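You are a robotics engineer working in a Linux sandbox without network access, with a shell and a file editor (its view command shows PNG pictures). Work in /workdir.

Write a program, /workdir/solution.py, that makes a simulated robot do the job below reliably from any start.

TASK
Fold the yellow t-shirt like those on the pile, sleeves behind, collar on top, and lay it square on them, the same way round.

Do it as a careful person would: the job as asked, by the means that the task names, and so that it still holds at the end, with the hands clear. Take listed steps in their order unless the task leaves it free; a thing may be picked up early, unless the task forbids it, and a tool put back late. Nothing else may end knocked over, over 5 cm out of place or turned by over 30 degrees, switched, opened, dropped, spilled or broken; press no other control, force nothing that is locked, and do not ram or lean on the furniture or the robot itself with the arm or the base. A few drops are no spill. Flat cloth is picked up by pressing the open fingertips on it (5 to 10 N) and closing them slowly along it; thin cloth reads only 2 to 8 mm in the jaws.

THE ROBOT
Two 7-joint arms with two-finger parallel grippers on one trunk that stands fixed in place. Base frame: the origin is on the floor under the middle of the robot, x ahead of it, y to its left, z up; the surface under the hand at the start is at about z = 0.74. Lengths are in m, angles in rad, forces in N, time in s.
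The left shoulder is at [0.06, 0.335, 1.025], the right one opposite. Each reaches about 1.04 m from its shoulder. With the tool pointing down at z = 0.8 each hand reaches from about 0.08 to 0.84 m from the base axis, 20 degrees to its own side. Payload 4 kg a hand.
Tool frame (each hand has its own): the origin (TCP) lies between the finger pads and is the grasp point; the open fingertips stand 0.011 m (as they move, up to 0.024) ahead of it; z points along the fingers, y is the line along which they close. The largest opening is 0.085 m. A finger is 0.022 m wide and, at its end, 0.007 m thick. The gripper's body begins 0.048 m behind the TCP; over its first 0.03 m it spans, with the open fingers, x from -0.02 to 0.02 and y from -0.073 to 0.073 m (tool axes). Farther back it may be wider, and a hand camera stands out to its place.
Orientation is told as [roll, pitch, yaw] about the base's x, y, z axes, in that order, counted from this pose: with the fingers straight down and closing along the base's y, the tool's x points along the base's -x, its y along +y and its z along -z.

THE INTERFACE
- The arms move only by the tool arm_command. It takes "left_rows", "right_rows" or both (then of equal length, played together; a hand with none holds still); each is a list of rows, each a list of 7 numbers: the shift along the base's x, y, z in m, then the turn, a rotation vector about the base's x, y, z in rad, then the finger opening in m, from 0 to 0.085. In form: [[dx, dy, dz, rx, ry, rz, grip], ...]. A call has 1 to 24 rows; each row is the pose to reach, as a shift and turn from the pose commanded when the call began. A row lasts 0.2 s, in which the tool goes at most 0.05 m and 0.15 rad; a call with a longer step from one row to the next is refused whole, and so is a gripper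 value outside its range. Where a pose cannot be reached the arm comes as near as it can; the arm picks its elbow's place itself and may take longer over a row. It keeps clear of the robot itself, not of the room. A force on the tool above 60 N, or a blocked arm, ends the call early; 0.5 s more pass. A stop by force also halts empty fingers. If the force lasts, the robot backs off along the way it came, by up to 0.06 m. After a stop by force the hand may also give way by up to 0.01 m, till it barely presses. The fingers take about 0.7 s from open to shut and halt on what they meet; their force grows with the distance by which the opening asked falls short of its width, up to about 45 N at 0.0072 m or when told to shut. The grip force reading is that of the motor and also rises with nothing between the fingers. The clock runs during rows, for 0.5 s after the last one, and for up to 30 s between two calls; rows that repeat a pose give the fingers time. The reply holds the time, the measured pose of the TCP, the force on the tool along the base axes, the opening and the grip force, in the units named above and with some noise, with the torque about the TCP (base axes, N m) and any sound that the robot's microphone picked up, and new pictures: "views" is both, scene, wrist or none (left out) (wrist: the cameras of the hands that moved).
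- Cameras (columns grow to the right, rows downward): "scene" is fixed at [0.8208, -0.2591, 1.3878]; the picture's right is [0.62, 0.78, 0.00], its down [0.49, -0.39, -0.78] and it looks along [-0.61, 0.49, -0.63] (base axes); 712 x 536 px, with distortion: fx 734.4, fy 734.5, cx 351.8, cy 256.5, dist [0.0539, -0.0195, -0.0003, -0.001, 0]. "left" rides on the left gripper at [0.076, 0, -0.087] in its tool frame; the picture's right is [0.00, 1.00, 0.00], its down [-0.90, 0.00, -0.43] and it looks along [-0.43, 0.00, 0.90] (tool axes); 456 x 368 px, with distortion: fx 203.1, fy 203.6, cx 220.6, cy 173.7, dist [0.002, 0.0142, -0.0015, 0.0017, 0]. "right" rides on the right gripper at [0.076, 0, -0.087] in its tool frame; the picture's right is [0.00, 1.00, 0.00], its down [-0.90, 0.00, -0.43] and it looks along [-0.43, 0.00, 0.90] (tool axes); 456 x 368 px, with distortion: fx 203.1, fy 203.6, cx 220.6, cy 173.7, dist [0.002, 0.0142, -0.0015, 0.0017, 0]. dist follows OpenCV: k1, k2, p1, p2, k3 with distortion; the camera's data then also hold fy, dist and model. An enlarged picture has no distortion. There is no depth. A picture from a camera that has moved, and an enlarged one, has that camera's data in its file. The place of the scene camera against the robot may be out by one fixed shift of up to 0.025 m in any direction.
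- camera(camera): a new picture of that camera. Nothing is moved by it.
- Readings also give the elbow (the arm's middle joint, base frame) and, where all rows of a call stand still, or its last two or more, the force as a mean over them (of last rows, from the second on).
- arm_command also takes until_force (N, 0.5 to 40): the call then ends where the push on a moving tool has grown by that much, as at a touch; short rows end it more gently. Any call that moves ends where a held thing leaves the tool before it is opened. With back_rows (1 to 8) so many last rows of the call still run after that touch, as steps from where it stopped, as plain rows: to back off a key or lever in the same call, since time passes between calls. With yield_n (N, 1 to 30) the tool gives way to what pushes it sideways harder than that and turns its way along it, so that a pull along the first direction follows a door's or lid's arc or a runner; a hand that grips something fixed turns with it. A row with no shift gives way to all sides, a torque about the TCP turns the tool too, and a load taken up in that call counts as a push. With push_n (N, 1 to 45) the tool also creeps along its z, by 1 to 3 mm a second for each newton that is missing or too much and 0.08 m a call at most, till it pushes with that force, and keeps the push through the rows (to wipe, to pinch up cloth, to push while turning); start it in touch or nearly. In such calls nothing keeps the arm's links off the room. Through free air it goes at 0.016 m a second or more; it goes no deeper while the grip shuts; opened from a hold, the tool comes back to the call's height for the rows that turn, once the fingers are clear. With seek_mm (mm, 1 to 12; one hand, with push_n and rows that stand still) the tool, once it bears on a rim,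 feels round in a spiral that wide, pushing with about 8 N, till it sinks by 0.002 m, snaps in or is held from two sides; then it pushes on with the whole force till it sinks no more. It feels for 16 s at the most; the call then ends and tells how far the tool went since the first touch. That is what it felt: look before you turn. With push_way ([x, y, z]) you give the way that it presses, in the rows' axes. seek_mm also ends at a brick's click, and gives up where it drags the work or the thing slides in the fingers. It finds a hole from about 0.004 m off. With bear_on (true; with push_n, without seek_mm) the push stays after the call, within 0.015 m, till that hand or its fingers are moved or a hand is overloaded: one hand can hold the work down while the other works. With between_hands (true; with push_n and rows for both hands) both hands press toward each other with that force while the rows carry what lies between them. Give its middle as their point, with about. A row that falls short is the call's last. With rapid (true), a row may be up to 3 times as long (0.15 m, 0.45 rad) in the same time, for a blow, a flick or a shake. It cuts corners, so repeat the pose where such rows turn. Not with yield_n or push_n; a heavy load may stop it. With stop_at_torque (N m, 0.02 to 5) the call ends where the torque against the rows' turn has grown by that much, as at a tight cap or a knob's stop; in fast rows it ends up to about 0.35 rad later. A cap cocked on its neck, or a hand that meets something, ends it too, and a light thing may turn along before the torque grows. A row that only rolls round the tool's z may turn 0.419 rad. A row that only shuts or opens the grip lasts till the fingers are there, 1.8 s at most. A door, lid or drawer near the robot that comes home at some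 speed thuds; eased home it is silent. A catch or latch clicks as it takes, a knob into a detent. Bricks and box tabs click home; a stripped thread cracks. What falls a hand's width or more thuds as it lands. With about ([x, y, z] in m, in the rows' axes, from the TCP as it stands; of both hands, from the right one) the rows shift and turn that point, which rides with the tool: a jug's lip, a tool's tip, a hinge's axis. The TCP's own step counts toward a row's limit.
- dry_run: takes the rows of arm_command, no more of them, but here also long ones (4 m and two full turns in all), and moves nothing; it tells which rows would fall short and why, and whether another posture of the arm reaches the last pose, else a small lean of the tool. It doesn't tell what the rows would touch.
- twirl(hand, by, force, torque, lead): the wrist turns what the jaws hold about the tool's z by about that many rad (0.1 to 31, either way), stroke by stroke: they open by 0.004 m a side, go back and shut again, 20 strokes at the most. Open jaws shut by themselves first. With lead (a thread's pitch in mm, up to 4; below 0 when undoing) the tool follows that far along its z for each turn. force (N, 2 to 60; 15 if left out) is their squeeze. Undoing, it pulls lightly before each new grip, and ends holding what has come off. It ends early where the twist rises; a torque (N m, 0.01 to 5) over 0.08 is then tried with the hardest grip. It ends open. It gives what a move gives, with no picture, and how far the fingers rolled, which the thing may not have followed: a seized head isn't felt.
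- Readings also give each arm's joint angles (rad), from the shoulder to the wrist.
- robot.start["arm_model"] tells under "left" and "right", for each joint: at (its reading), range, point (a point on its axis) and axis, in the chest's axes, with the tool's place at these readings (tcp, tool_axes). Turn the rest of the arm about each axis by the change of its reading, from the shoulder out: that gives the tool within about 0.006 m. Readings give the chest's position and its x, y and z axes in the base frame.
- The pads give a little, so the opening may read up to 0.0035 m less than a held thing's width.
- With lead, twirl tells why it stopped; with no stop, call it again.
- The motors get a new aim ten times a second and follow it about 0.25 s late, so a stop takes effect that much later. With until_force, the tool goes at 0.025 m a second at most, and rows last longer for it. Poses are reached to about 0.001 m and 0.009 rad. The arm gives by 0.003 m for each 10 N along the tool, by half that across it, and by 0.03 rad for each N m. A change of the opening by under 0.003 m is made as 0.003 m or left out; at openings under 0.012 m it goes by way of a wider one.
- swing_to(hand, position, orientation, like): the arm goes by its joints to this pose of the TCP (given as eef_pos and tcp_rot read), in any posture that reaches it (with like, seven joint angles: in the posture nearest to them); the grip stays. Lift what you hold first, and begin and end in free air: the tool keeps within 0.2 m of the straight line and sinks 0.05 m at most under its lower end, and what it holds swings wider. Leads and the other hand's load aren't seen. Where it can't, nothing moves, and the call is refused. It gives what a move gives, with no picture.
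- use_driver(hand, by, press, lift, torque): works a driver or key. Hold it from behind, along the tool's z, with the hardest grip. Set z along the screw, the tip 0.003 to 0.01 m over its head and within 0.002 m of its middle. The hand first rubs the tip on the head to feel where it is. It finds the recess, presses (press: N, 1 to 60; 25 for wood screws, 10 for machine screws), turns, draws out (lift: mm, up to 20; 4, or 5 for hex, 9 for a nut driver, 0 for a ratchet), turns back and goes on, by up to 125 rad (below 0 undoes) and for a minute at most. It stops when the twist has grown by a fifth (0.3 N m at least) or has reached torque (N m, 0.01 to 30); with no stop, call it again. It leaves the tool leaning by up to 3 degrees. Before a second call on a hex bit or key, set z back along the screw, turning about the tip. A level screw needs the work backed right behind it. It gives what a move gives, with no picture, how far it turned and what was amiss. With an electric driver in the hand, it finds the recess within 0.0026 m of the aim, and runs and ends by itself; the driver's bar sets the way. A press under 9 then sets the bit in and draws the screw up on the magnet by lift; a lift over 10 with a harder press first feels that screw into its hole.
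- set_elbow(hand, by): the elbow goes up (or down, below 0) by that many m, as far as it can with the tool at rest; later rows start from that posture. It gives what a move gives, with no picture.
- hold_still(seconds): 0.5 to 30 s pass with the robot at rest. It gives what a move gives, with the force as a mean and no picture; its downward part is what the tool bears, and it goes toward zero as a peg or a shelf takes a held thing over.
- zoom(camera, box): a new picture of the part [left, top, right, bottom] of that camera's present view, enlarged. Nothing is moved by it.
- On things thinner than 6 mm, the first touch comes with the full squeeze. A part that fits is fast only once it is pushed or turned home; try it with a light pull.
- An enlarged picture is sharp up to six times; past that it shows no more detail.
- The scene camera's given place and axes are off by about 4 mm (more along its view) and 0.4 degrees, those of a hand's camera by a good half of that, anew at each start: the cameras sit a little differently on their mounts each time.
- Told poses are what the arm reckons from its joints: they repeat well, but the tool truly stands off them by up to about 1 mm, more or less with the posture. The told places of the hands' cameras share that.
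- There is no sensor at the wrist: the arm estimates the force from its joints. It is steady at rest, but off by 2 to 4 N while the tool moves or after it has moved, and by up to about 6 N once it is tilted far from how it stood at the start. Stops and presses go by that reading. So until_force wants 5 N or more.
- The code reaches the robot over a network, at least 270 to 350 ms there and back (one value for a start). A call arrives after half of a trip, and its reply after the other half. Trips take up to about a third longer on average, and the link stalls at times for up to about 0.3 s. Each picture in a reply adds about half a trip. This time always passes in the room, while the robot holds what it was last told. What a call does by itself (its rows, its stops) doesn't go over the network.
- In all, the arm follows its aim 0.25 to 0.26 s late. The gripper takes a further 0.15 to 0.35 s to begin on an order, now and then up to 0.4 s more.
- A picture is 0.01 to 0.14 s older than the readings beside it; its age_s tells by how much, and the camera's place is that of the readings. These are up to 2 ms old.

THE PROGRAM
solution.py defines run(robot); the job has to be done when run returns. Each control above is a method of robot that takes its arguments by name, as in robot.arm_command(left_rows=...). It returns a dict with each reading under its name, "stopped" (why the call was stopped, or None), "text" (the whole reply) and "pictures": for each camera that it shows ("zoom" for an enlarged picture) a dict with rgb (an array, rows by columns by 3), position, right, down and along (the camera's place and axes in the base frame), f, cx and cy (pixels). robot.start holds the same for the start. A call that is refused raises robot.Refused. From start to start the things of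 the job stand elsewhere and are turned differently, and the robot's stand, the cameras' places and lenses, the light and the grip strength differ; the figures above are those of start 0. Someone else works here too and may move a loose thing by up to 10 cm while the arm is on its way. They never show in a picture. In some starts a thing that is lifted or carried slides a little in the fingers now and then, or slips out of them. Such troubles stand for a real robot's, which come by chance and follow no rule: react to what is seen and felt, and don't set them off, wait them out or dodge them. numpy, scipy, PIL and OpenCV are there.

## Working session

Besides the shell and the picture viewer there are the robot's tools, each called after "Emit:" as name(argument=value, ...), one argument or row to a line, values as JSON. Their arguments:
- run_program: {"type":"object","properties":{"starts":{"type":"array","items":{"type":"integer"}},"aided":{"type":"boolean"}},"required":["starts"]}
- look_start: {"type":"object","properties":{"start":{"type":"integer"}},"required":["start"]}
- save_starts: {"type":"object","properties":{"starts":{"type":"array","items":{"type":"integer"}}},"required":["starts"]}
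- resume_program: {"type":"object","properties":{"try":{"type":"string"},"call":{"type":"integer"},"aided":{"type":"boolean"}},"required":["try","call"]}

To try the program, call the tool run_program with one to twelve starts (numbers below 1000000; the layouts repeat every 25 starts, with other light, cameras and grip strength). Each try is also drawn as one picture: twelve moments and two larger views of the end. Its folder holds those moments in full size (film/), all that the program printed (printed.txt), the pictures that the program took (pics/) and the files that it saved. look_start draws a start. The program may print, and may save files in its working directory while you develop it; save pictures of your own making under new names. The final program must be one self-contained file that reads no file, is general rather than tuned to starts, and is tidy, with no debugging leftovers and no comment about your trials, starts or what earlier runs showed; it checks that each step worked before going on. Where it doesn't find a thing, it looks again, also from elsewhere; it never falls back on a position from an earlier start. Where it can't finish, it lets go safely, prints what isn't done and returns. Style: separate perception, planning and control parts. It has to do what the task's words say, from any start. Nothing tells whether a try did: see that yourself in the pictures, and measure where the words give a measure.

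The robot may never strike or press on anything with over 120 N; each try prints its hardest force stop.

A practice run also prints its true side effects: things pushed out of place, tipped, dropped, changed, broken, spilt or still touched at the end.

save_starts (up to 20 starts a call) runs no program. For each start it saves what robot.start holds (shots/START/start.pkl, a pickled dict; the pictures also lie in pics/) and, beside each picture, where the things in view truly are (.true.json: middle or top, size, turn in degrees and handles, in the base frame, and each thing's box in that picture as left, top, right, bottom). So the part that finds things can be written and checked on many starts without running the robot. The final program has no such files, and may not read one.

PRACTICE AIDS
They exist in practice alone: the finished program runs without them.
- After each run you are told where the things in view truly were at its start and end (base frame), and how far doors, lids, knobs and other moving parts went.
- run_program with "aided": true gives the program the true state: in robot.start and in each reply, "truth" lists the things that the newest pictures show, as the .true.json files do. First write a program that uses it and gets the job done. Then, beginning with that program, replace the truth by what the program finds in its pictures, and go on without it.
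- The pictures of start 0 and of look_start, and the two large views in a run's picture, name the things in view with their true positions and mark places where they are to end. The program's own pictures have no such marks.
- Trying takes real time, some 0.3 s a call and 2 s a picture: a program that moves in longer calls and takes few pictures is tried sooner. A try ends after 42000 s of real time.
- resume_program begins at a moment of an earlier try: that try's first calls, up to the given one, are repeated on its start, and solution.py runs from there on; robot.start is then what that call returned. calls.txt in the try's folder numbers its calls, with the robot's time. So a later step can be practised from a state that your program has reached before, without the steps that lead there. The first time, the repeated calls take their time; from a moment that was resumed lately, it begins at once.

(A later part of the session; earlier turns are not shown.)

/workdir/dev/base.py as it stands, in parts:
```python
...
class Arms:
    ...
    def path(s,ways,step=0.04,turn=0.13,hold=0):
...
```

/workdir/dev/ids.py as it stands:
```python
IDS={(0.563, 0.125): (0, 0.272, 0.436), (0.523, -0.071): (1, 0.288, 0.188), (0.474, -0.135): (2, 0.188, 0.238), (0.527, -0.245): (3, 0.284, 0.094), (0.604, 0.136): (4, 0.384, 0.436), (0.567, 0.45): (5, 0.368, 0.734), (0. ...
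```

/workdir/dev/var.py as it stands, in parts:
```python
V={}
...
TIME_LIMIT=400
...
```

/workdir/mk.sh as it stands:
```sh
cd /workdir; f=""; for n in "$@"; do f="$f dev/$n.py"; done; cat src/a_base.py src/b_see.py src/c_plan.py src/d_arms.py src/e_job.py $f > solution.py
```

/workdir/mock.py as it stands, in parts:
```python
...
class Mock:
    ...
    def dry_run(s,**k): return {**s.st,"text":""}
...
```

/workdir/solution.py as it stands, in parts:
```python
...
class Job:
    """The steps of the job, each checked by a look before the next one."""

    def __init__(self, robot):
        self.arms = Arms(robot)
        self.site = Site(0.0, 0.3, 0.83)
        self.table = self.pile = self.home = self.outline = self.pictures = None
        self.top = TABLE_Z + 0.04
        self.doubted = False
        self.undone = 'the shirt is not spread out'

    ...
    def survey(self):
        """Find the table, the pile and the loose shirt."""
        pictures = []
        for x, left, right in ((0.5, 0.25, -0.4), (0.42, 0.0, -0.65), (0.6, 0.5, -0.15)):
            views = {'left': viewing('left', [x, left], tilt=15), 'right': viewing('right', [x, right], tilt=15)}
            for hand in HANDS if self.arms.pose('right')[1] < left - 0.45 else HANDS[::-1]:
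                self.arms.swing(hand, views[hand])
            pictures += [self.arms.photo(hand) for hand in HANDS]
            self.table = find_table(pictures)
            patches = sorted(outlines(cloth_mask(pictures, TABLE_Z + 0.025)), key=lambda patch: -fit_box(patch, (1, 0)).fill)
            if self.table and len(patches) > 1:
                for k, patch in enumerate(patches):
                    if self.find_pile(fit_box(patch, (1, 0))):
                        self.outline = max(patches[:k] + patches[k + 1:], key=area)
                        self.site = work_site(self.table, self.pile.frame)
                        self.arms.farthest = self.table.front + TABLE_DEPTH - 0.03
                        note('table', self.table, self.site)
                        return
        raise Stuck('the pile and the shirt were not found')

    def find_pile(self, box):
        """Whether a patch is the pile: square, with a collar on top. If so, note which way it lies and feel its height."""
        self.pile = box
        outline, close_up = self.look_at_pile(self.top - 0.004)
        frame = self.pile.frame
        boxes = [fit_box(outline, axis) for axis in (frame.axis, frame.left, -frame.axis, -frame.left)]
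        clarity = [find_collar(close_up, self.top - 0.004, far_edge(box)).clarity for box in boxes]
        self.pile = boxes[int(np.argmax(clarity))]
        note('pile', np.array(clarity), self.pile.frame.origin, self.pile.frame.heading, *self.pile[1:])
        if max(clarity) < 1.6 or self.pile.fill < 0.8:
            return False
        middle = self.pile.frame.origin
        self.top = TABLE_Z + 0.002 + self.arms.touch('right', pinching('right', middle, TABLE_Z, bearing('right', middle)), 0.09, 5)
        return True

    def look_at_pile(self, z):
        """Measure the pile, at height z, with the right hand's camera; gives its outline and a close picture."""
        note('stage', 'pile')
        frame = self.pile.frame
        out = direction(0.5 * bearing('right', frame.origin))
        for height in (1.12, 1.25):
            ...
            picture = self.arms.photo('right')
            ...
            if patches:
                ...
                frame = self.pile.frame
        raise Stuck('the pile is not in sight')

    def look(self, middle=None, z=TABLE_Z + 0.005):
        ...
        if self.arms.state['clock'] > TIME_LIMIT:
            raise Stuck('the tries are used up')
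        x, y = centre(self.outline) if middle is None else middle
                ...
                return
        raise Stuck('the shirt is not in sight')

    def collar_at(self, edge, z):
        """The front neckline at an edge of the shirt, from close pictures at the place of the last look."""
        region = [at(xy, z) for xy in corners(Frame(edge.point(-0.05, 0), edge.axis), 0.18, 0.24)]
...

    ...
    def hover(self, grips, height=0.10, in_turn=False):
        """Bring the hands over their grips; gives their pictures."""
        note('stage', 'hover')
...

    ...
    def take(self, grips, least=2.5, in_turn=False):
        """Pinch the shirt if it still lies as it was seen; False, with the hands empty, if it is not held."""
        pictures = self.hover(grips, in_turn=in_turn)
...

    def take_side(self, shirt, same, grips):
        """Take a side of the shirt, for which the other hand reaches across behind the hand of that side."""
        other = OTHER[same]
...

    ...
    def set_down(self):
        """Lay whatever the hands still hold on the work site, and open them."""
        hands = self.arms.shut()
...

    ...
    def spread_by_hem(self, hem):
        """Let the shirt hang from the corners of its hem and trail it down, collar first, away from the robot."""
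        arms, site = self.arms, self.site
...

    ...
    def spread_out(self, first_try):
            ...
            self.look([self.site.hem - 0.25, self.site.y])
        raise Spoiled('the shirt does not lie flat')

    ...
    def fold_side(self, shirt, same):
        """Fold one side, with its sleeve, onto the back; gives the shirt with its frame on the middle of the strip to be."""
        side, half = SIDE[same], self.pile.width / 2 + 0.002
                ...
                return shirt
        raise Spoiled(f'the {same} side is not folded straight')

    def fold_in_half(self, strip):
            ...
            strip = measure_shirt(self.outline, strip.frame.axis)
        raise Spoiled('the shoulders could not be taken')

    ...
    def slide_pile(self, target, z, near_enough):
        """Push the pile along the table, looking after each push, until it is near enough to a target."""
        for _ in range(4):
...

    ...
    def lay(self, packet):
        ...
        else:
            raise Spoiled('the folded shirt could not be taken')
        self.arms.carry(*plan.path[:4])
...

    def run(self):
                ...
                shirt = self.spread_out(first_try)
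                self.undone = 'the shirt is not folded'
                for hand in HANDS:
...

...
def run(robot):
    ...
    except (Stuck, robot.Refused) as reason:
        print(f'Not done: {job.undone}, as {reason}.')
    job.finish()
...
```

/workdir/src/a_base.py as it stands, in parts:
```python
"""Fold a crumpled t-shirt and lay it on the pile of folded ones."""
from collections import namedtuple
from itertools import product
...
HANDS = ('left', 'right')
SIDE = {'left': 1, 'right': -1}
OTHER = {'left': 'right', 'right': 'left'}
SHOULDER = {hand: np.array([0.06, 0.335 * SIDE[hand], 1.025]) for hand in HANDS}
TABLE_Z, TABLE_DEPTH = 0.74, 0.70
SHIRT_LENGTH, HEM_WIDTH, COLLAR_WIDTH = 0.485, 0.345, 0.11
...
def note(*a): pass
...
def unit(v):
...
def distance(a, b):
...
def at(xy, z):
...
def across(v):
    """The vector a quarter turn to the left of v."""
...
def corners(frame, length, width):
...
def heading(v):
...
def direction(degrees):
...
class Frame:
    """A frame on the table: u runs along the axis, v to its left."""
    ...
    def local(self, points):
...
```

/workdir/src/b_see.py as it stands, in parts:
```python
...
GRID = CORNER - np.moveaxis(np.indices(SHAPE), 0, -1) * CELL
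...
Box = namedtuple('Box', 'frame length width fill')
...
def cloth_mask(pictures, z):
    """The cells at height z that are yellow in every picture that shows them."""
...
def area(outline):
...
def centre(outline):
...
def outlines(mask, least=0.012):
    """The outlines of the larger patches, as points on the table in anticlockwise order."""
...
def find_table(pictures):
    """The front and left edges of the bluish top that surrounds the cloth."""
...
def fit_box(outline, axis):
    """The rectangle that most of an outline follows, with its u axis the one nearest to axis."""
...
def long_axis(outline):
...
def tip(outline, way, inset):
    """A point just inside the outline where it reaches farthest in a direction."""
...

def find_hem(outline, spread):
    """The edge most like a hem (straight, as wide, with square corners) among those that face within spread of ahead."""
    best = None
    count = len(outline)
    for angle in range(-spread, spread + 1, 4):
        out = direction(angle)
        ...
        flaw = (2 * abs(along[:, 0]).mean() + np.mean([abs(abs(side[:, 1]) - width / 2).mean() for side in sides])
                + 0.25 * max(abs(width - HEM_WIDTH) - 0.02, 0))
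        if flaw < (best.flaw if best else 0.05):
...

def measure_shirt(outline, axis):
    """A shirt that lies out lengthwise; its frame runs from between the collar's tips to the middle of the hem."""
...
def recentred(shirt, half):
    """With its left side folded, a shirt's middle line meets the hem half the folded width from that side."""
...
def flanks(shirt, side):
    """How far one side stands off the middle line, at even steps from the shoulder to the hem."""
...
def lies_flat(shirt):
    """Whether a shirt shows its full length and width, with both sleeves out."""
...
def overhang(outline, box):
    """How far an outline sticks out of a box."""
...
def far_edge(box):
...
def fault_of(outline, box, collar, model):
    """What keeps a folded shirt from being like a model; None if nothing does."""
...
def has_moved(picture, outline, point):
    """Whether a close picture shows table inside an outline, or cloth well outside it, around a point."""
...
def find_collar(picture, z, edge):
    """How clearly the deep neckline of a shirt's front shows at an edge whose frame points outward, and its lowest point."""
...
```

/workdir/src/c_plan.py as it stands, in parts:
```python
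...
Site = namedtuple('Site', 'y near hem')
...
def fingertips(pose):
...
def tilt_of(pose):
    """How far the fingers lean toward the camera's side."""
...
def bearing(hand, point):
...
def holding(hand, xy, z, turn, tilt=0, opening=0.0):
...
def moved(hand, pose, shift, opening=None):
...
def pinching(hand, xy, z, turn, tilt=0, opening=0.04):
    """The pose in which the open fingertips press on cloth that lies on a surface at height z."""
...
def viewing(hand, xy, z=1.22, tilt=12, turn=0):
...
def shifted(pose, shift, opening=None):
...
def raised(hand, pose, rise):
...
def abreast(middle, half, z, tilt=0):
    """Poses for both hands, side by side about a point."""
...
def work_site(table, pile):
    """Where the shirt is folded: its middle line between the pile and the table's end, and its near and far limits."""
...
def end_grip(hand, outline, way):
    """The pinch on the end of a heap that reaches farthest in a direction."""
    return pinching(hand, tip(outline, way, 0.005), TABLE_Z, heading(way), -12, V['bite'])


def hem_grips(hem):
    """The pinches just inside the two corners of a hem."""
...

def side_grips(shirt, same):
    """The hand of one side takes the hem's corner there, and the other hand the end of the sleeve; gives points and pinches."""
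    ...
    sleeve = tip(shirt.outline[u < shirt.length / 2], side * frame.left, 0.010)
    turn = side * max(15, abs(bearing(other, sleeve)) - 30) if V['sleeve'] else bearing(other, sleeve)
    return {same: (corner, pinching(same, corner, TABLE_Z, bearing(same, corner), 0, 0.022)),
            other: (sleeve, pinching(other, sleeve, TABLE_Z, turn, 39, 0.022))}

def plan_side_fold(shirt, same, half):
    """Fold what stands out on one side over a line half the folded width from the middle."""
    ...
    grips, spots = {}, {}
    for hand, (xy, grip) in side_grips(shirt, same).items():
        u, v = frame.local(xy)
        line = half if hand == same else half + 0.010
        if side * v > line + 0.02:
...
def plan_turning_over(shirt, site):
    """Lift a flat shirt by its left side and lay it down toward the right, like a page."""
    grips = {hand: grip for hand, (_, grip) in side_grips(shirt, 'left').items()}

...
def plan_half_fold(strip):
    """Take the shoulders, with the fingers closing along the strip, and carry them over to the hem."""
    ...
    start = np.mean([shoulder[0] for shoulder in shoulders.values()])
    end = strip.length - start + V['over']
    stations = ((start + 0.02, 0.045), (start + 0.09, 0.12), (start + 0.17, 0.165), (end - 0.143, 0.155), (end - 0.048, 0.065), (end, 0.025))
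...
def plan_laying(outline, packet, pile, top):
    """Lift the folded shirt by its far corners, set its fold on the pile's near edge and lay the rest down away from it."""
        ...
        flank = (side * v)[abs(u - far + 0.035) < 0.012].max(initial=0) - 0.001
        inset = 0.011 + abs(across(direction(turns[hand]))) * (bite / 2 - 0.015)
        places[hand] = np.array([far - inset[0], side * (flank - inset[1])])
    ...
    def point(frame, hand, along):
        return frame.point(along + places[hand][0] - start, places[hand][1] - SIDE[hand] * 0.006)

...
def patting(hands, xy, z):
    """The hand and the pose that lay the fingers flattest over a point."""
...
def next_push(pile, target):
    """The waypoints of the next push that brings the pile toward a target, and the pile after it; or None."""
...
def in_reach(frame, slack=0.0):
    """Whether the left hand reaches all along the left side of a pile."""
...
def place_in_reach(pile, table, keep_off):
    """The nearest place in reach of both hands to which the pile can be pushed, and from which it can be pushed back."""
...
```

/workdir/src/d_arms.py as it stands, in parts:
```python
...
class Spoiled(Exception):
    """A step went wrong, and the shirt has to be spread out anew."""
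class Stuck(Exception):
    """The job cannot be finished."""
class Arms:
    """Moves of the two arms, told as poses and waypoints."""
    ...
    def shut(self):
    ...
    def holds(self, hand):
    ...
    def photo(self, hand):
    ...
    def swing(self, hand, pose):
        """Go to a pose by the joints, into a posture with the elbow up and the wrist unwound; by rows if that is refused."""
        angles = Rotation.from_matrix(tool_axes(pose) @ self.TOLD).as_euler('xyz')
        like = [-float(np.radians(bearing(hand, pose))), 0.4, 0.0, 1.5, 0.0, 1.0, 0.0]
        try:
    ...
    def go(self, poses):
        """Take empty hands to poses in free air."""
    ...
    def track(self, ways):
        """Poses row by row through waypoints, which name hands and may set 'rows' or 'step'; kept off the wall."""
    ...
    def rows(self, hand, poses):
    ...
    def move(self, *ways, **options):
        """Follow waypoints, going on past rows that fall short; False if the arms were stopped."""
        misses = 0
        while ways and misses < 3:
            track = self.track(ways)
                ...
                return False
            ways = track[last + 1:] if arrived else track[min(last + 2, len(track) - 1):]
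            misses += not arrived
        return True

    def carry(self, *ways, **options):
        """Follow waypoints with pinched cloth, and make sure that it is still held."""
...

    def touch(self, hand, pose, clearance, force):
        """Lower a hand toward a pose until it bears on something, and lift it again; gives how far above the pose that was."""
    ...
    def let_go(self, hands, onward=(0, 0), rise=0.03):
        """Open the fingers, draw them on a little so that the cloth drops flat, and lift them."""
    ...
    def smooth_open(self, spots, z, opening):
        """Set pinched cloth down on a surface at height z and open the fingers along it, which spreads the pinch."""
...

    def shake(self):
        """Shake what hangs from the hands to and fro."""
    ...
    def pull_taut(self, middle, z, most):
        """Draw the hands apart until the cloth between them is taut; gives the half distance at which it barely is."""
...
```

View /workdir/tmp/a.png

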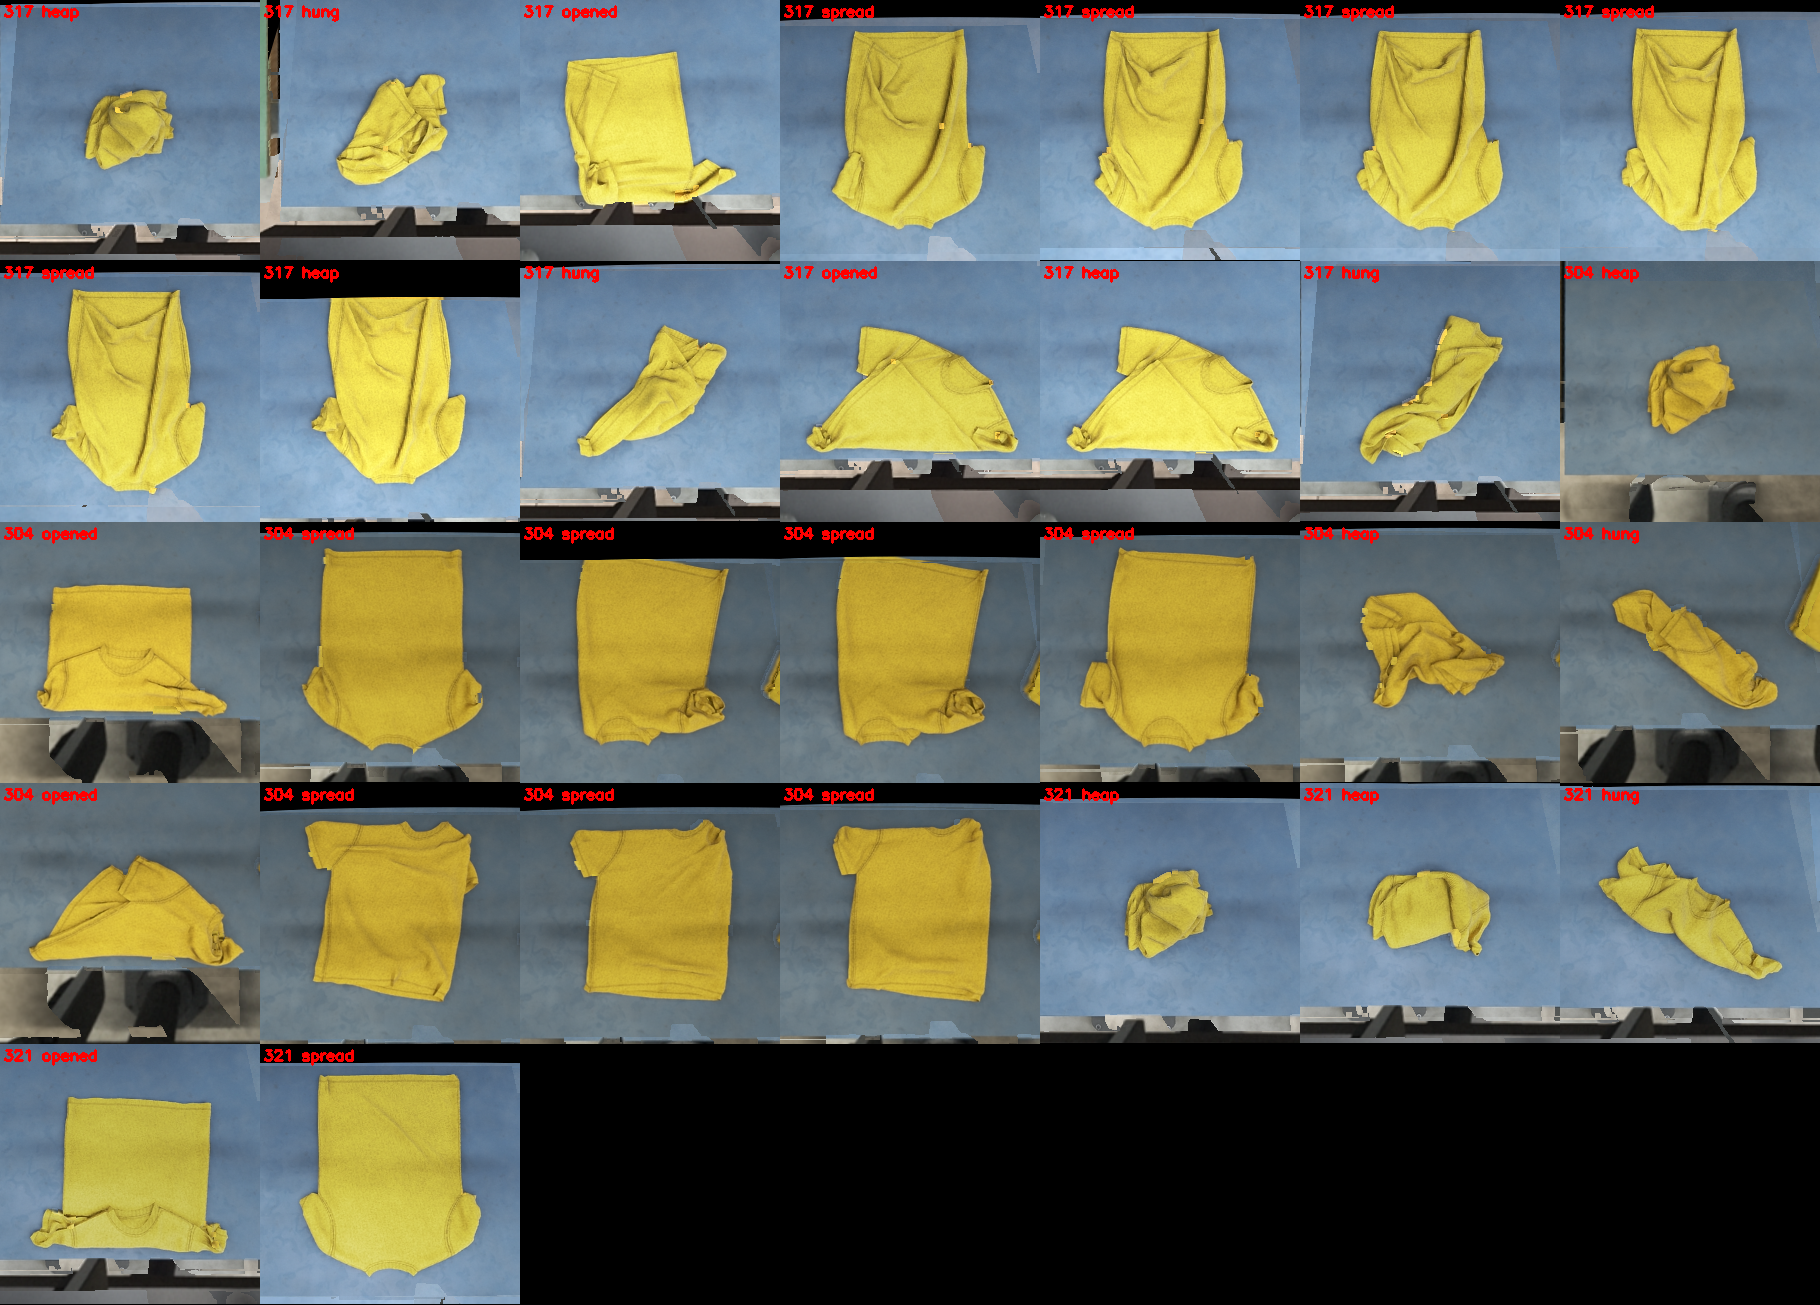

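```bash
cd /workdir; mkdir -p old/src_017; cp src/* dev/var.py old/src_017/; python - <<'E'
import re
def sub(f,a,b,n=1):
    t=open(f).read(); assert t.count(a)>=1,(f,a); open(f,'w').write(t.replace(a,b) if n==0 else t.replace(a,b,n))
B,C,D,J='src/b_see.py','src/c_plan.py','src/d_arms.py','src/e_job.py'
# perception
sub(B,'''def find_hem(outline, spread):
    """The edge most like a hem (straight, as wide, with square corners) among those that face within spread of ahead."""
    best = None
    count = len(outline)
    for angle in range(-spread, spread + 1, 4):''','''def find_hem(outline):
    """The edge most like a hem: straight, as wide, with square corners, and rather on the far side."""
    best = None
    count = len(outline)
    for angle in range(-180, 180, 4):''')
sub(B,'''+ 0.25 * max(abs(width - HEM_WIDTH) - 0.02, 0))''','''+ 0.25 * max(abs(width - HEM_WIDTH) - 0.02, 0) + 0.006 * (abs(angle) > 48))''')
# planning
sub(C,"heading(way), -12, V['bite'])","heading(way), -12, 0.045)")
sub(C,'''def hem_grips(hem):''','''def end_ways(outline, slant):
    """The directions in which the hands look for two opposite ends of a heap, at a slant to its length."""
    way = direction(heading(long_axis(outline)) + slant)
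    return {hand: way * (side if way[1] > 0 else -side) for hand, side in SIDE.items()}


def outer_grip(outline):
    """The hand and the pinch for the point in reach that sticks out of a heap most."""
    middle = centre(outline)
    options = [(hand, point) for point in outline[::10] for hand in HANDS]
    hand, point = max(options, key=lambda o: distance(o[1], middle) - 0.05 * abs(bearing(*o)) / 90
                      - 3 * max(distance(at(o[1], TABLE_Z), SHOULDER[o[0]]) - 0.85, 0))
    return hand, pinching(hand, point + 0.005 * unit(middle - point), TABLE_Z, heading(point - middle), -12, 0.045)


def hem_grips(hem):''')
sub(C,'def side_grips(shirt, same):','def side_grips(shirt, same, bite):')
sub(C,'''    turn = side * max(15, abs(bearing(other, sleeve)) - 30) if V['sleeve'] else bearing(other, sleeve)
    return {same: (corner, pinching(same, corner, TABLE_Z, bearing(same, corner), 0, 0.022)),
            other: (sleeve, pinching(other, sleeve, TABLE_Z, turn, 39, 0.022))}''','''    return {same: (corner, pinching(same, corner, TABLE_Z, bearing(same, corner), 0, bite)),
            other: (sleeve, pinching(other, sleeve, TABLE_Z, bearing(other, sleeve), 39, bite))}''')
sub(C,'in side_grips(shirt, same).items()','in side_grips(shirt, same, 0.022).items()')
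sub(C,"side_grips(shirt, 'left').items()","side_grips(shirt, 'left', 0.045).items()")
sub(C,'line = half if hand == same else half + 0.010','line = half if hand == same else half + 0.006')
sub(C,"end = strip.length - start + V['over']","end = strip.length - start - 0.002")
sub(C,"inset = 0.011 + abs(across(direction(turns[hand]))) * (bite / 2 - 0.015)","inset = 0.011 + abs(across(direction(turns[hand]))) * (bite / 2 - 0.015 + V['deep'])")
sub(C,"return frame.point(along + places[hand][0] - start, places[hand][1] - SIDE[hand] * 0.006)","return frame.point(along + places[hand][0] - start, places[hand][1] - SIDE[hand] * V['slack'] - 0.004)")
# control
sub(D,"like = [-float(np.radians(bearing(hand, pose))),","like = [-SIDE[hand] * float(np.radians(bearing(hand, pose))),")
sub(D,'''        while ways and misses < 3:''','''        while ways and misses < 6:''')
sub(D,'''            ways = track[last + 1:] if arrived else track[min(last + 2, len(track) - 1):]
            misses += not arrived
''','''            misses += not arrived
            ways = track[last + 1:] if arrived or len(track) == 1 else track[min(last + 1 + misses, len(track) - 1):]
''')
sub(D,'''    def touch(self''','''    def deliver(self, *ways):
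        """Carry cloth to where it is to be released, and make sure that the hands got there."""
        self.carry(*ways)
        if any(distance(self.pose(hand)[:3], ways[-1][hand][:3]) > 0.04 for hand in self.shut()):
            raise Spoiled('the hands did not get to their place')

    def touch(self''')
sub(D,'''    def shake(self):''','''    def stroke_open(self, spots, outward, z0, z1, opening):
        now = {hand: self.pose(hand) for hand in spots}

        def low(z, opening, out=0.0, **more):
            return {**{hand: pinching(hand, xy + out * outward[hand], z, now[hand][3], tilt_of(now[hand]), opening) for hand, xy in spots.items()}, **more}
        self.move(low(z0, 0.0, rows=2))
        if not self.move(low(z0, 0.02, rows=2), low(z0, opening, rows=3), low(z0, opening, rows=2), low(z1, opening), low(z1, opening, 1.0, step=0.015),
                         {hand: raised(hand, low(z1, opening, 1.0)[hand], 0.11) for hand in spots}):
            self.let_go(spots)

    def shake(self):''')
E
cat > src/e_job.py <<'E'


class Job:
    """The steps of the job, each checked by a look before the next one."""

    def __init__(self, robot):
        self.arms = Arms(robot)
        self.site = Site(0.0, 0.3, 0.83)
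        self.table = self.pile = self.home = self.outline = self.pictures = None
        self.top = TABLE_Z + 0.04
        self.doubted = self.laid = False
        self.undone = 'the shirt is not spread out'

    # ---- looking

    def parked(self, hand):
        return {hand: viewing(hand, [0.42, SIDE[hand] * max(0.35, SIDE[hand] * self.site.y + 0.42)], 1.15)}

    def survey(self):
        """Find the table, the pile and the loose shirt."""
        pictures = []
        for x, left, right in ((0.5, 0.25, -0.4), (0.42, 0.0, -0.65), (0.6, 0.5, -0.15)):
            views = {'left': viewing('left', [x, left], tilt=15), 'right': viewing('right', [x, right], tilt=15)}
            for hand in HANDS if self.arms.pose('right')[1] < left - 0.45 else HANDS[::-1]:
                self.arms.swing(hand, views[hand])
            pictures += [self.arms.photo(hand) for hand in HANDS]
            self.table = find_table(pictures)
            patches = sorted(outlines(cloth_mask(pictures, TABLE_Z + 0.025)), key=lambda patch: -fit_box(patch, (1, 0)).fill)
            if self.table and len(patches) > 1:
                for k, patch in enumerate(patches):
                    if self.find_pile(fit_box(patch, (1, 0))):
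                        self.outline = max(patches[:k] + patches[k + 1:], key=area)
                        self.site = work_site(self.table, self.pile.frame)
                        self.arms.farthest = self.table.front + TABLE_DEPTH - 0.03
                        note('table', self.table, self.site)
                        return
        raise Stuck('the pile and the shirt were not found')

    def find_pile(self, box):
        """Whether a patch is the pile: square, with a collar on top. If so, note which way it lies and feel its height."""
        self.pile = box
        outline, box, close_up = self.look_at_pile()
        boxes = [fit_box(outline, axis) for axis in (box.frame.axis, box.frame.left, -box.frame.axis, -box.frame.left)]
        clarity = [find_collar(close_up, self.level(), far_edge(box)).clarity for box in boxes]
        self.pile = boxes[int(np.argmax(clarity))]
        note('pile', np.array(clarity), self.pile.frame.origin, self.pile.frame.heading, *self.pile[1:])
        if max(clarity) < 1.6 or self.pile.fill < 0.8:
            return False
        middle = self.pile.frame.origin
        self.top = TABLE_Z + 0.002 + self.arms.touch('right', pinching('right', middle, TABLE_Z, bearing('right', middle)), 0.09, 5)
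        return True

    def level(self):
        """The height at which the pile shows its outline."""
        return self.top + (0.014 if self.laid else -0.004)

    def look_at_pile(self):
        """Look at the pile with the right hand's camera; gives its outline, its box and a close picture."""
        note('stage', 'pile')
        frame, z = self.pile.frame, self.level()
        out = direction(0.5 * bearing('right', frame.origin))
        for height in (1.12, 1.25):
            self.arms.go({**self.parked('left'), 'right': viewing('right', frame.origin - 0.08 * out, height, 24, heading(out))})
            picture = self.arms.photo('right')
            patches = [patch for patch in outlines(cloth_mask([picture], z)) if distance(centre(patch), frame.origin) < 0.2]
            if patches:
                outline = min(patches, key=lambda patch: distance(centre(patch), frame.origin))
                box = fit_box(outline, frame.axis)
                if distance(box.frame.origin, frame.origin) < 0.04 or height > 1.2:
                    return outline, box, self.arms.close_up('right', picture, [at(xy, z) for xy in corners(box.frame, 0.27, 0.27)])
                frame = box.frame
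        raise Stuck('the pile is not in sight')

    def locate_pile(self):
        self.pile = self.pile._replace(frame=self.look_at_pile()[1].frame)

    def seek(self, middle, z=TABLE_Z + 0.005):
        """Look for the shirt beside the pile with both hands' cameras, around a point and then from farther apart."""
        x, y = middle
        for apart in (0.17, 0.36):
            self.arms.go({hand: viewing(hand, [np.clip(x - 0.07, 0.42, 0.62), y + SIDE[hand] * apart]) for hand in HANDS})
            self.pictures = {hand: self.arms.photo(hand) for hand in HANDS}
            note('zoom')
            off_pile = (abs(self.pile.frame.local(GRID)) > (self.pile.length / 2 + 0.03, self.pile.width / 2 + 0.03)).any(-1)
            patches = outlines(cloth_mask(self.pictures.values(), z) & off_pile)
            if patches:
                self.outline = max(patches, key=area)
                return True
        return False

    def look(self, middle=None, z=TABLE_Z + 0.005):
        """Take the shirt's outline anew, around where it was unless told otherwise."""
        if self.arms.state['clock'] > TIME_LIMIT:
            raise Stuck('the tries are used up')
        if not self.seek(centre(self.outline) if middle is None else middle, z):
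            raise Stuck('the shirt is not in sight')

    def collar_at(self, edge, z):
        """The front neckline at an edge of the shirt, from close pictures at the place of the last look."""
        region = [at(xy, z) for xy in corners(Frame(edge.point(-0.05, 0), edge.axis), 0.18, 0.24)]
        collar = max((find_collar(self.arms.close_up(hand, picture, region), z, edge) for hand, picture in self.pictures.items()),
                     key=lambda collar: collar.clarity)
        note('collar', collar.clarity, edge.local(collar.point))
        return collar

    # ---- taking hold

    def hover(self, grips, height=0.10, in_turn=False):
        """Bring the hands over their grips; gives their pictures."""
        note('stage', 'hover')
        note('grips', *grips.values())
        for hands in [[hand] for hand in grips] if in_turn else [grips]:
            self.arms.move({hand: raised(hand, grips[hand], height) for hand in hands})
        return {hand: self.arms.photo(hand) for hand in grips}

    def pinch(self, grips, least=2.5):
        if self.arms.pinch(grips, centre(self.outline), least):
            return True
        self.arms.let_go(grips)
        return False

    def take(self, grips, least=2.5, in_turn=False):
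        """Pinch the shirt if it still lies as it was seen; False, with the hands empty, if it is not held."""
        pictures = self.hover(grips, in_turn=in_turn)
        self.doubted = not self.doubted and any(has_moved(pictures[hand], self.outline, fingertips(grips[hand])[:2]) for hand in grips)
        return not self.doubted and self.pinch(grips, least)

    def take_side(self, shirt, same, grips):
        """Take a side of the shirt, for which the other hand reaches across behind the hand of that side."""
        other = OTHER[same]
        self.arms.move({other: holding(other, shirt.frame.point(0.13, SIDE[other] * 0.12), 0.92, SIDE[same] * 40, 27, 0.022)})
        return self.take(grips, in_turn=True)

    def uncross(self, shirt, hand):
        self.arms.move({hand: holding(hand, shirt.frame.point(0.12, SIDE[hand] * 0.2), 0.95, 0, 20, 0.05)})

    def set_down(self):
        """Lay whatever the hands still hold on the work site, and open them."""
        hands = self.arms.shut()
        holders = [hand for hand in hands if self.arms.holds(hand)]
        if hands:
            height = max(1.1, *(self.arms.pose(hand)[2] for hand in hands))
            high, low = abreast([self.site.near + 0.25, self.site.y], 0.12, height), abreast([self.site.near + 0.1, self.site.y], 0.12, 0.79)
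            self.arms.move({hand: raised(hand, self.arms.pose(hand), height - self.arms.pose(hand)[2]) for hand in hands}, high)
            self.arms.move({hand: low[hand] for hand in holders or hands})
            self.arms.let_go(hands)

    # ---- spreading out

    def hang_out(self):
        """Lift the shirt by one pinch, from the table or off the pile, shake its folds out and trail it down across the site."""
        site, middle = self.site, self.pile.frame.origin
        note('stage', 'heap')
        if not self.laid and self.seek([site.near + 0.2, site.y]):
            hand, grip = outer_grip(self.outline)
        else:
            self.outline = corners(self.pile.frame, self.pile.length, self.pile.width)
            spot = self.pile.frame.point(0.07, -0.05)
            hand, grip = 'right', pinching('right', spot, self.top, bearing('right', middle), 0, 0.045)
        self.laid = False
        self.arms.go(self.parked(OTHER[hand]))
        self.hover({hand: grip})
        if not self.pinch({hand: grip}):
            raise Spoiled('the shirt could not be taken')
        self.arms.carry({hand: moved(hand, grip, [0, 0, 0.45], 0.0)}, {hand: holding(hand, [site.near + 0.3, site.y - SIDE[hand] * 0.1], 1.33, 0, 20)})
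        self.arms.shake()
        self.arms.carry({hand: holding(hand, [site.near + 0.05, site.y + SIDE[hand] * 0.22], 0.77, 0)})
        self.arms.let_go([hand])

    def open_out(self, ways):
        """Take the shirt's ends in two directions, stretch it between them and trail it down toward the robot."""
        arms, site = self.arms, self.site
        grips = {hand: end_grip(hand, self.outline, ways[hand]) for hand in HANDS}
        for hand, picture in self.hover(grips, 0.13).items():
            edge = np.vstack([np.zeros((0, 2)), *outlines(cloth_mask([picture], TABLE_Z + 0.005), 0.002)])
            edge = edge[np.linalg.norm(edge - tip(self.outline, ways[hand], 0), axis=1) < 0.035]
            if len(edge) < 10:
                return False
            grips[hand] = end_grip(hand, edge, ways[hand])
        if not self.pinch(grips):
            return False
        top = [site.near + 0.40, site.y]
        middle = (np.mean([grip[:2] for grip in grips.values()], axis=0) + top) / 2
        arms.carry({hand: shifted(grip, [0, 0, 0.06], 0.0) for hand, grip in grips.items()},
                   {hand: holding(hand, middle + [0, 0.145 * side], 1.0, 35 * side) for hand, side in SIDE.items()},
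                   abreast(top, 0.14, 1.26, 15))
        half = arms.pull_taut(top, 1.26, 0.26)
        arms.carry(abreast(top, half, 1.15, 9), abreast([site.near + 0.04, site.y], half, 0.78), abreast([site.near, site.y], half - 0.012, 0.765))
        arms.let_go(HANDS)
        return True

    def spread_by_hem(self, hem):
        """Let the shirt hang from the corners of its hem and trail it down, collar first, away from the robot."""
        arms, site = self.arms, self.site
        grips = hem_grips(hem)
        if not self.take(grips):
            return False
        top = [0.50, site.y]
        arms.carry({hand: shifted(grip, [0, -0.015 * SIDE[hand], 0.06], 0.0) for hand, grip in grips.items()},
                   abreast(top, distance(hem.left, hem.right) / 2 - 0.045, 1.27, 15))
        half = arms.pull_taut(top, 1.27, HEM_WIDTH / 2 + 0.02)
        start = site.hem - SHIRT_LENGTH - (0.025 if site.hem < 0.86 else 0.07)
        arms.carry(abreast([start, site.y], half, 1.25, 15), abreast([start + 0.16, site.y], half, 1.10, 6),
                   abreast([site.hem - 0.07, site.y], half, 0.795), {**abreast([site.hem - 0.015, site.y], half, 0.752), 'step': 0.03})
        arms.let_go(HANDS, (0.02, 0))
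        return True

    def turn_over(self, shirt):
        plan = plan_turning_over(shirt, self.site)
        if self.take_side(shirt, 'left', plan.grips):
            self.arms.carry(*plan.path)
            self.arms.let_go(HANDS, (0, -0.02))
        self.uncross(shirt, 'right')

    def spread_out(self, slant):
        """Bring the shirt to lie flat on its front with the hem away from the robot, by its ends and its hem in turn."""
        site = self.site
        for _ in range(3):
            note('stage', 'heap')
            self.look()
            if self.open_out(end_ways(self.outline, slant)):
                break
        by_hem = 0
        for k in range(8):
            note('stage', 'spread' if by_hem else 'opened')
            self.look([site.hem - 0.25 if by_hem else site.near + 0.2, site.y])
            hem = find_hem(self.outline)
            shirt = hem and measure_shirt(self.outline, -hem.inward)
            note('shirt', *((hem.flaw, shirt.frame.heading, shirt.length, shirt.width, area(self.outline), lies_flat(shirt)) if hem else ()))
            if hem and lies_flat(shirt) and abs(shirt.frame.heading) < 12 and abs(shirt.frame.origin[1] - site.y) < 0.06:
                if self.collar_at(Frame(shirt.frame.origin, -shirt.frame.axis), TABLE_Z + 0.005).clarity < 1.0 and not V.pop('flip', 0):
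                    return shirt
                self.turn_over(shirt)
                by_hem = 0
            elif hem and by_hem < (2 if hem.flaw < 0.022 else 1):
                by_hem += self.spread_by_hem(hem)
            elif area(self.outline) < 0.6 * SHIRT_LENGTH * HEM_WIDTH:
                break
            elif self.open_out({hand: direction(115 * SIDE[hand]) for hand in HANDS}):
                by_hem = 0
        raise Spoiled('the shirt does not lie flat')

    # ---- folding

    def pat(self, hands, points, z):
        """Press puffed cloth down at some points with the flat of the fingers."""
        last = None
        for xy in points:
            hand, pose = patting(hands, xy, z)
            note('pat', hand, pose)
            if hand:
                if hand != last:
                    self.arms.go(self.parked(OTHER[hand]))
                self.arms.touch(hand, pose, 0.05, 8)
                hands, last = [hand], hand

    def fold_side(self, shirt, same):
        """Fold one side, with its sleeve, onto the back; gives the shirt with its frame on the middle of the strip to be."""
        side, half = SIDE[same], self.pile.width / 2
        for _ in range(3):
            plan = plan_side_fold(shirt, same, half)
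            if plan.grips and self.take_side(shirt, same, plan.grips):
                self.arms.deliver(*plan.path) if len(plan.grips) else None
                self.arms.smooth_open(plan.spots, TABLE_Z + 0.003, 0.06)
            self.uncross(shirt, OTHER[same])
            note('stage', 'side' if same == 'left' else 'strip')
            self.look()
            shirt = recentred(measure_shirt(self.outline, shirt.frame.axis), half)
            offsets = flanks(shirt, side) - half
            note('flanks', offsets, shirt.length, shirt.width)
            if offsets.min() < -0.04 or shirt.length < SHIRT_LENGTH - 0.04:
                break
            if offsets.max() < 0.035:
                return shirt
        raise Spoiled(f'the {same} side is not folded straight')

    def fold_in_half(self, strip):
        """Flatten the sleeves and fold the collar end over onto the hem; gives the folded shirt's box."""
        self.pat(HANDS, [strip.frame.point(0.13, v) for v in (0.045, -0.045)], TABLE_Z + 0.004)
        for _ in range(3):
            note('stage', 'strip2')
            self.look()
            strip = measure_shirt(self.outline, strip.frame.axis)
            plan = plan_half_fold(strip)
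            if self.take(plan.grips):
                break
        else:
            raise Spoiled('the shoulders could not be taken')
        self.arms.deliver(*plan.path)
        self.arms.let_go(HANDS, 0.05 * strip.frame.axis, 0.0)
        note('stage', 'folded')
        self.look(strip.frame.point(0.7 * strip.length, 0), TABLE_Z + 0.01)
        packet = fit_box(self.outline, strip.frame.axis)
        self.check(self.outline, packet, self.collar_at(far_edge(packet), TABLE_Z + 0.015))
        return packet

    def check(self, outline, box, collar):
        fault = fault_of(outline, box, collar, self.pile)
        if fault:
            raise Spoiled(fault)

    # ---- laying on the pile

    def slide_pile(self, target, near_enough):
        """Push the pile along the table, looking after each push, until it is near enough to a target."""
        for _ in range(4):
            push = distance(target, self.pile.frame.origin) > near_enough and next_push(self.pile, target)
            if not push:
                break
            note('push', push[0][2]['right'], push[1].frame.origin - self.pile.frame.origin)
            ways, self.pile = push
            self.arms.move({'right': raised('right', ways[0]['right'], 0.13)})
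            self.arms.move(*ways)
            self.arms.move({'right': raised('right', self.arms.pose('right'), 0.15)})
            self.locate_pile()

    def bring_pile_in_reach(self):
        self.locate_pile()
        if not in_reach(self.pile.frame, 0.015):
            self.home = self.pile.frame.origin if self.home is None else self.home
            place = place_in_reach(self.pile, self.table, self.outline)
            if place is not None:
                self.slide_pile(place, 0.02)
        if not in_reach(self.pile.frame, 0.04):
            raise Stuck('the pile cannot be brought within reach of both hands')

    def put_pile_back(self):
        if self.home is not None:
            self.slide_pile(self.home, 0.025)

    def check_pile(self):
        outline, box, close_up = self.look_at_pile()
        collar = find_collar(close_up, self.level(), far_edge(box))
        note('laid', self.pile.frame.local(box.frame.origin), box.frame.heading - self.pile.frame.heading, overhang(outline, self.pile))
        self.check(outline, box, collar)

    def lay(self, packet):
        """Carry the folded shirt onto the pile, pat it down and put the pile back."""
        for _ in range(3):
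            self.bring_pile_in_reach()
            plan = plan_laying(self.outline, packet, self.pile, self.top)
            if self.take(plan.grips, 4.5):
                break
            self.look(z=TABLE_Z + 0.01)
            packet = fit_box(self.outline, packet.frame.axis)
        else:
            raise Spoiled('the folded shirt could not be taken')
        frame = self.pile.frame
        self.arms.deliver(*plan.path)
        if V['release']:
            z0, z1, opening, length, angle = V['release']
            self.arms.stroke_open(plan.spots, {hand: length * direction(frame.heading + angle * SIDE[hand]) for hand in HANDS}, self.top + z0, self.top + z1, opening)
        else:
            self.arms.smooth_open(plan.spots, self.top + 0.003, V['carry'] + 0.015)
        self.laid = True
        note('rename', 'laid')
        self.check_pile()
        if V.pop('redo', 0):
            raise Spoiled('test')
        self.pat(['right'], [frame.point(-0.02, v) for v in (0.045, -0.045)], self.top + 0.006)
        note('rename', 'back')
        self.put_pile_back()
        note('rename', 'patted')
        self.check_pile()

    # ---- the whole job

    def attempt(self, first):
        self.undone = 'the shirt is not spread out'
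        if not first:
            self.set_down()
            self.hang_out()
            self.put_pile_back()
            self.outline = corners(Frame([self.site.near + 0.2, self.site.y], (1, 0)), 0.3, 0.3)
        shirt = self.spread_out(-33 if first else 0)
        self.undone = 'the shirt is not folded'
        for hand in HANDS:
            shirt = self.fold_side(shirt, hand)
        packet = self.fold_in_half(shirt)
        self.undone = 'the folded shirt does not lie neatly on the pile'
        self.lay(packet)

    def run(self):
        self.survey()
        for k in range(6):
            try:
                return self.attempt(k == 0 and not V.get('generic'))
            except Spoiled as reason:
                print(f'Attempt {k + 1} failed: {reason}.')
                if self.arms.state['clock'] > TIME_LIMIT - 40:
                    break
        raise Stuck('the tries are used up')

    def give_up(self):
        """Let go, and put the pile back where it stood."""
        self.set_down()
        with suppress(Stuck):
            self.put_pile_back()


def run(robot):
    job = Job(robot)
    try:
        job.run()
    except (Stuck, robot.Refused) as reason:
        print(f'Not done: {job.undone}, as {reason}.')
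        job.give_up()
    job.arms.go({**job.parked('left'), **job.parked('right')})
E
sed -i 's/^from collections import namedtuple/from collections import namedtuple\nfrom contextlib import suppress/' src/a_base.py
sed -i 's/self.arms.deliver(\*plan.path) if len(plan.grips) else None/self.arms.deliver(*plan.path)/' src/e_job.py
cat hv.py | head -30; cat util.py
```

```text
from sv import *
import solution as S, sys, ast
S.note=lambda *a: out.append(a[1]) if a[0]=='moved' else None
for d in sorted(glob.glob(f'runs/{int(sys.argv[1]):03d}_*')):
    G=[np.array(ast.literal_eval('['+l[9:].replace('] [','],[')+']')) for l in open(d+'/log.txt') if l.startswith('## grips')]
    o=None; k=0; line=d.split('start')[1]; last=''
    for stage,files in looks(d):
        raw=[load(f) for f in files if 'zoom' not in f and 'scene' not in f]
        if stage in('heap','opened','spread','strip','folded','swept'):
            z=.75 if stage in('folded','swept') else .745
            c=np.mean([q['position'] for q in raw],0)[:2]
            O=S.outlines(S.cloth_mask(raw,z)); o=min(O,key=lambda o:S.distance(S.centre(o),c)); last=stage
            if stage in('opened','spread'):
                h=S.find_hem(o,48); sh=h and S.measure_shirt(o,-h.inward)
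                line+=f" {stage[:2]}:{h and round(h.flaw,3)},{sh and S.lies_flat(sh)}"
        if stage=='hover':
            out=[]
            if last not in('heap','x'):
                for g,p in zip(G[k],raw): S.has_moved(p,o,S.fingertips(g)[:2])
                n=list(out); out=[]
                for g,p in zip(G[k],raw): S.has_moved(p,o+[0.02,0.02],S.fingertips(g)[:2]+0.02)
                line+=f" {last[:3]}{n}{out}".replace(', ',',')
            if last=='spread': last='x'
            k+=1
    print(line)
import json,glob,os,pickle,numpy as np,cv2
exec(open('/workdir/dev/cam.py').read())
from tools_montage import montage
def load(f):
    f=f.replace('.png','')
    p=json.load(open(f+'.json'))
    for k in ('position','right','down','along','dist'):
        if k in p: p[k]=np.array(p[k])
    p['rgb']=cv2.imread(f+'.png')[...,::-1].copy()
    return p
def run_dir(n): return glob.glob(f'/workdir/runs/{int(n):03d}_*')[0]
```

```bash
cd /workdir; python - <<'E'
def sub(f,a,b,n=1):
    t=open(f).read(); assert t.count(a)>=1,(f,a); open(f,'w').write(t.replace(a,b,n))
J='src/e_job.py'
sub(J,'''        middle = self.pile.frame.origin
        self.top = TABLE_Z + 0.002 + self.arms.touch('right', pinching('right', middle, TABLE_Z, bearing('right', middle)), 0.09, 5)
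        return True
''','''        self.top = self.feel_top()
        return True

    def feel_top(self):
        middle = self.pile.frame.origin
        return TABLE_Z + 0.002 + self.arms.touch('right', pinching('right', middle, TABLE_Z, bearing('right', middle)), 0.09, 5)
''')
sub(J,'''        site, middle = self.site, self.pile.frame.origin
''','''        site = self.site
''')
sub(J,'''        else:
            self.outline = corners(self.pile.frame, self.pile.length, self.pile.width)
            spot = self.pile.frame.point(0.07, -0.05)
            hand, grip = 'right', pinching('right', spot, self.top, bearing('right', middle), 0, 0.045)
''','''        elif self.laid or self.feel_top() > self.top + 0.005:
            self.outline = corners(self.pile.frame, self.pile.length, self.pile.width)
            shoulder = self.pile.frame.point(0.055, -0.055)
            hand, grip = 'right', pinching('right', shoulder, self.top + 0.016, bearing('right', shoulder), 0, 0.045)
        else:
            raise Stuck('the shirt is not in sight')
''')
sub(J,"def spread_out(self, slant):","def spread_out(self, middle, slant):")
sub(J,'''            note('stage', 'heap')
            self.look()
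''','''            note('stage', 'heap')
            self.look(middle)
''')
sub(J,'''            self.outline = corners(Frame([self.site.near + 0.2, self.site.y], (1, 0)), 0.3, 0.3)
        shirt = self.spread_out(-33 if first else 0)''','''        shirt = self.spread_out(None, -33) if first else self.spread_out([self.site.near + 0.2, self.site.y], 0)''')
E
cat > dev/dry3.py <<'E'

V=dict(carry=0.05,deep=0,slack=0.006)
def choose(rec): pass
def dense(P): return np.vstack([np.linspace(a,b,60) for a,b in zip(P,np.roll(P,-1,0))])
def run(robot):
    sid=IDS[min(IDS,key=lambda k:distance(k,robot.shirt()['centre'][:2]))][0]
    H={0:-30,1:-20,2:-10,3:0,4:10,5:20,6:29,7:40}[sid]
    A=Arms(robot)
    o=dense(np.array([(.6,.105),(.83,.105),(.83,-.105),(.6,-.105)])[::-1])+[0,-.1]; pk=fit_box(o,(1,0))
    mk=lambda x,y:Box(Frame((x,y),direction(H)),.224,.202,1)
    p=plan_laying(o,pk,mk(.5,-.5),.781)
    for h in HANDS: A.swing(h,viewing(h,[.5,-.1+SIDE[h]*.3]))
    A.move(p.path[2])
    print('H',H)
    for y in np.arange(-.48,-.67,-.03):
        line='%.2f '%y
        for x in np.arange(.36,.6,.025):
            b=mk(x,y)
            if not in_reach(b.frame,.03): line+=' '; continue
            p=plan_laying(o,pk,b,.781)
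            W=[{h:(p.path[2][h]+p.path[3][h])/2 for h in HANDS}]+p.path[3:]
            t=robot.dry_run(**{h+'_rows':A.rows(h,[w[h] for w in W]) for h in HANDS})['text']
            line+=('.' if in_reach(b.frame) else ',') if 'every row is in reach' in t else 'M' if 'meet' in t else 'S' if 'stretched' in t else '?'
        print(line)
E
sh mk.sh ids dry3 rec
```

```text
(no output)
```

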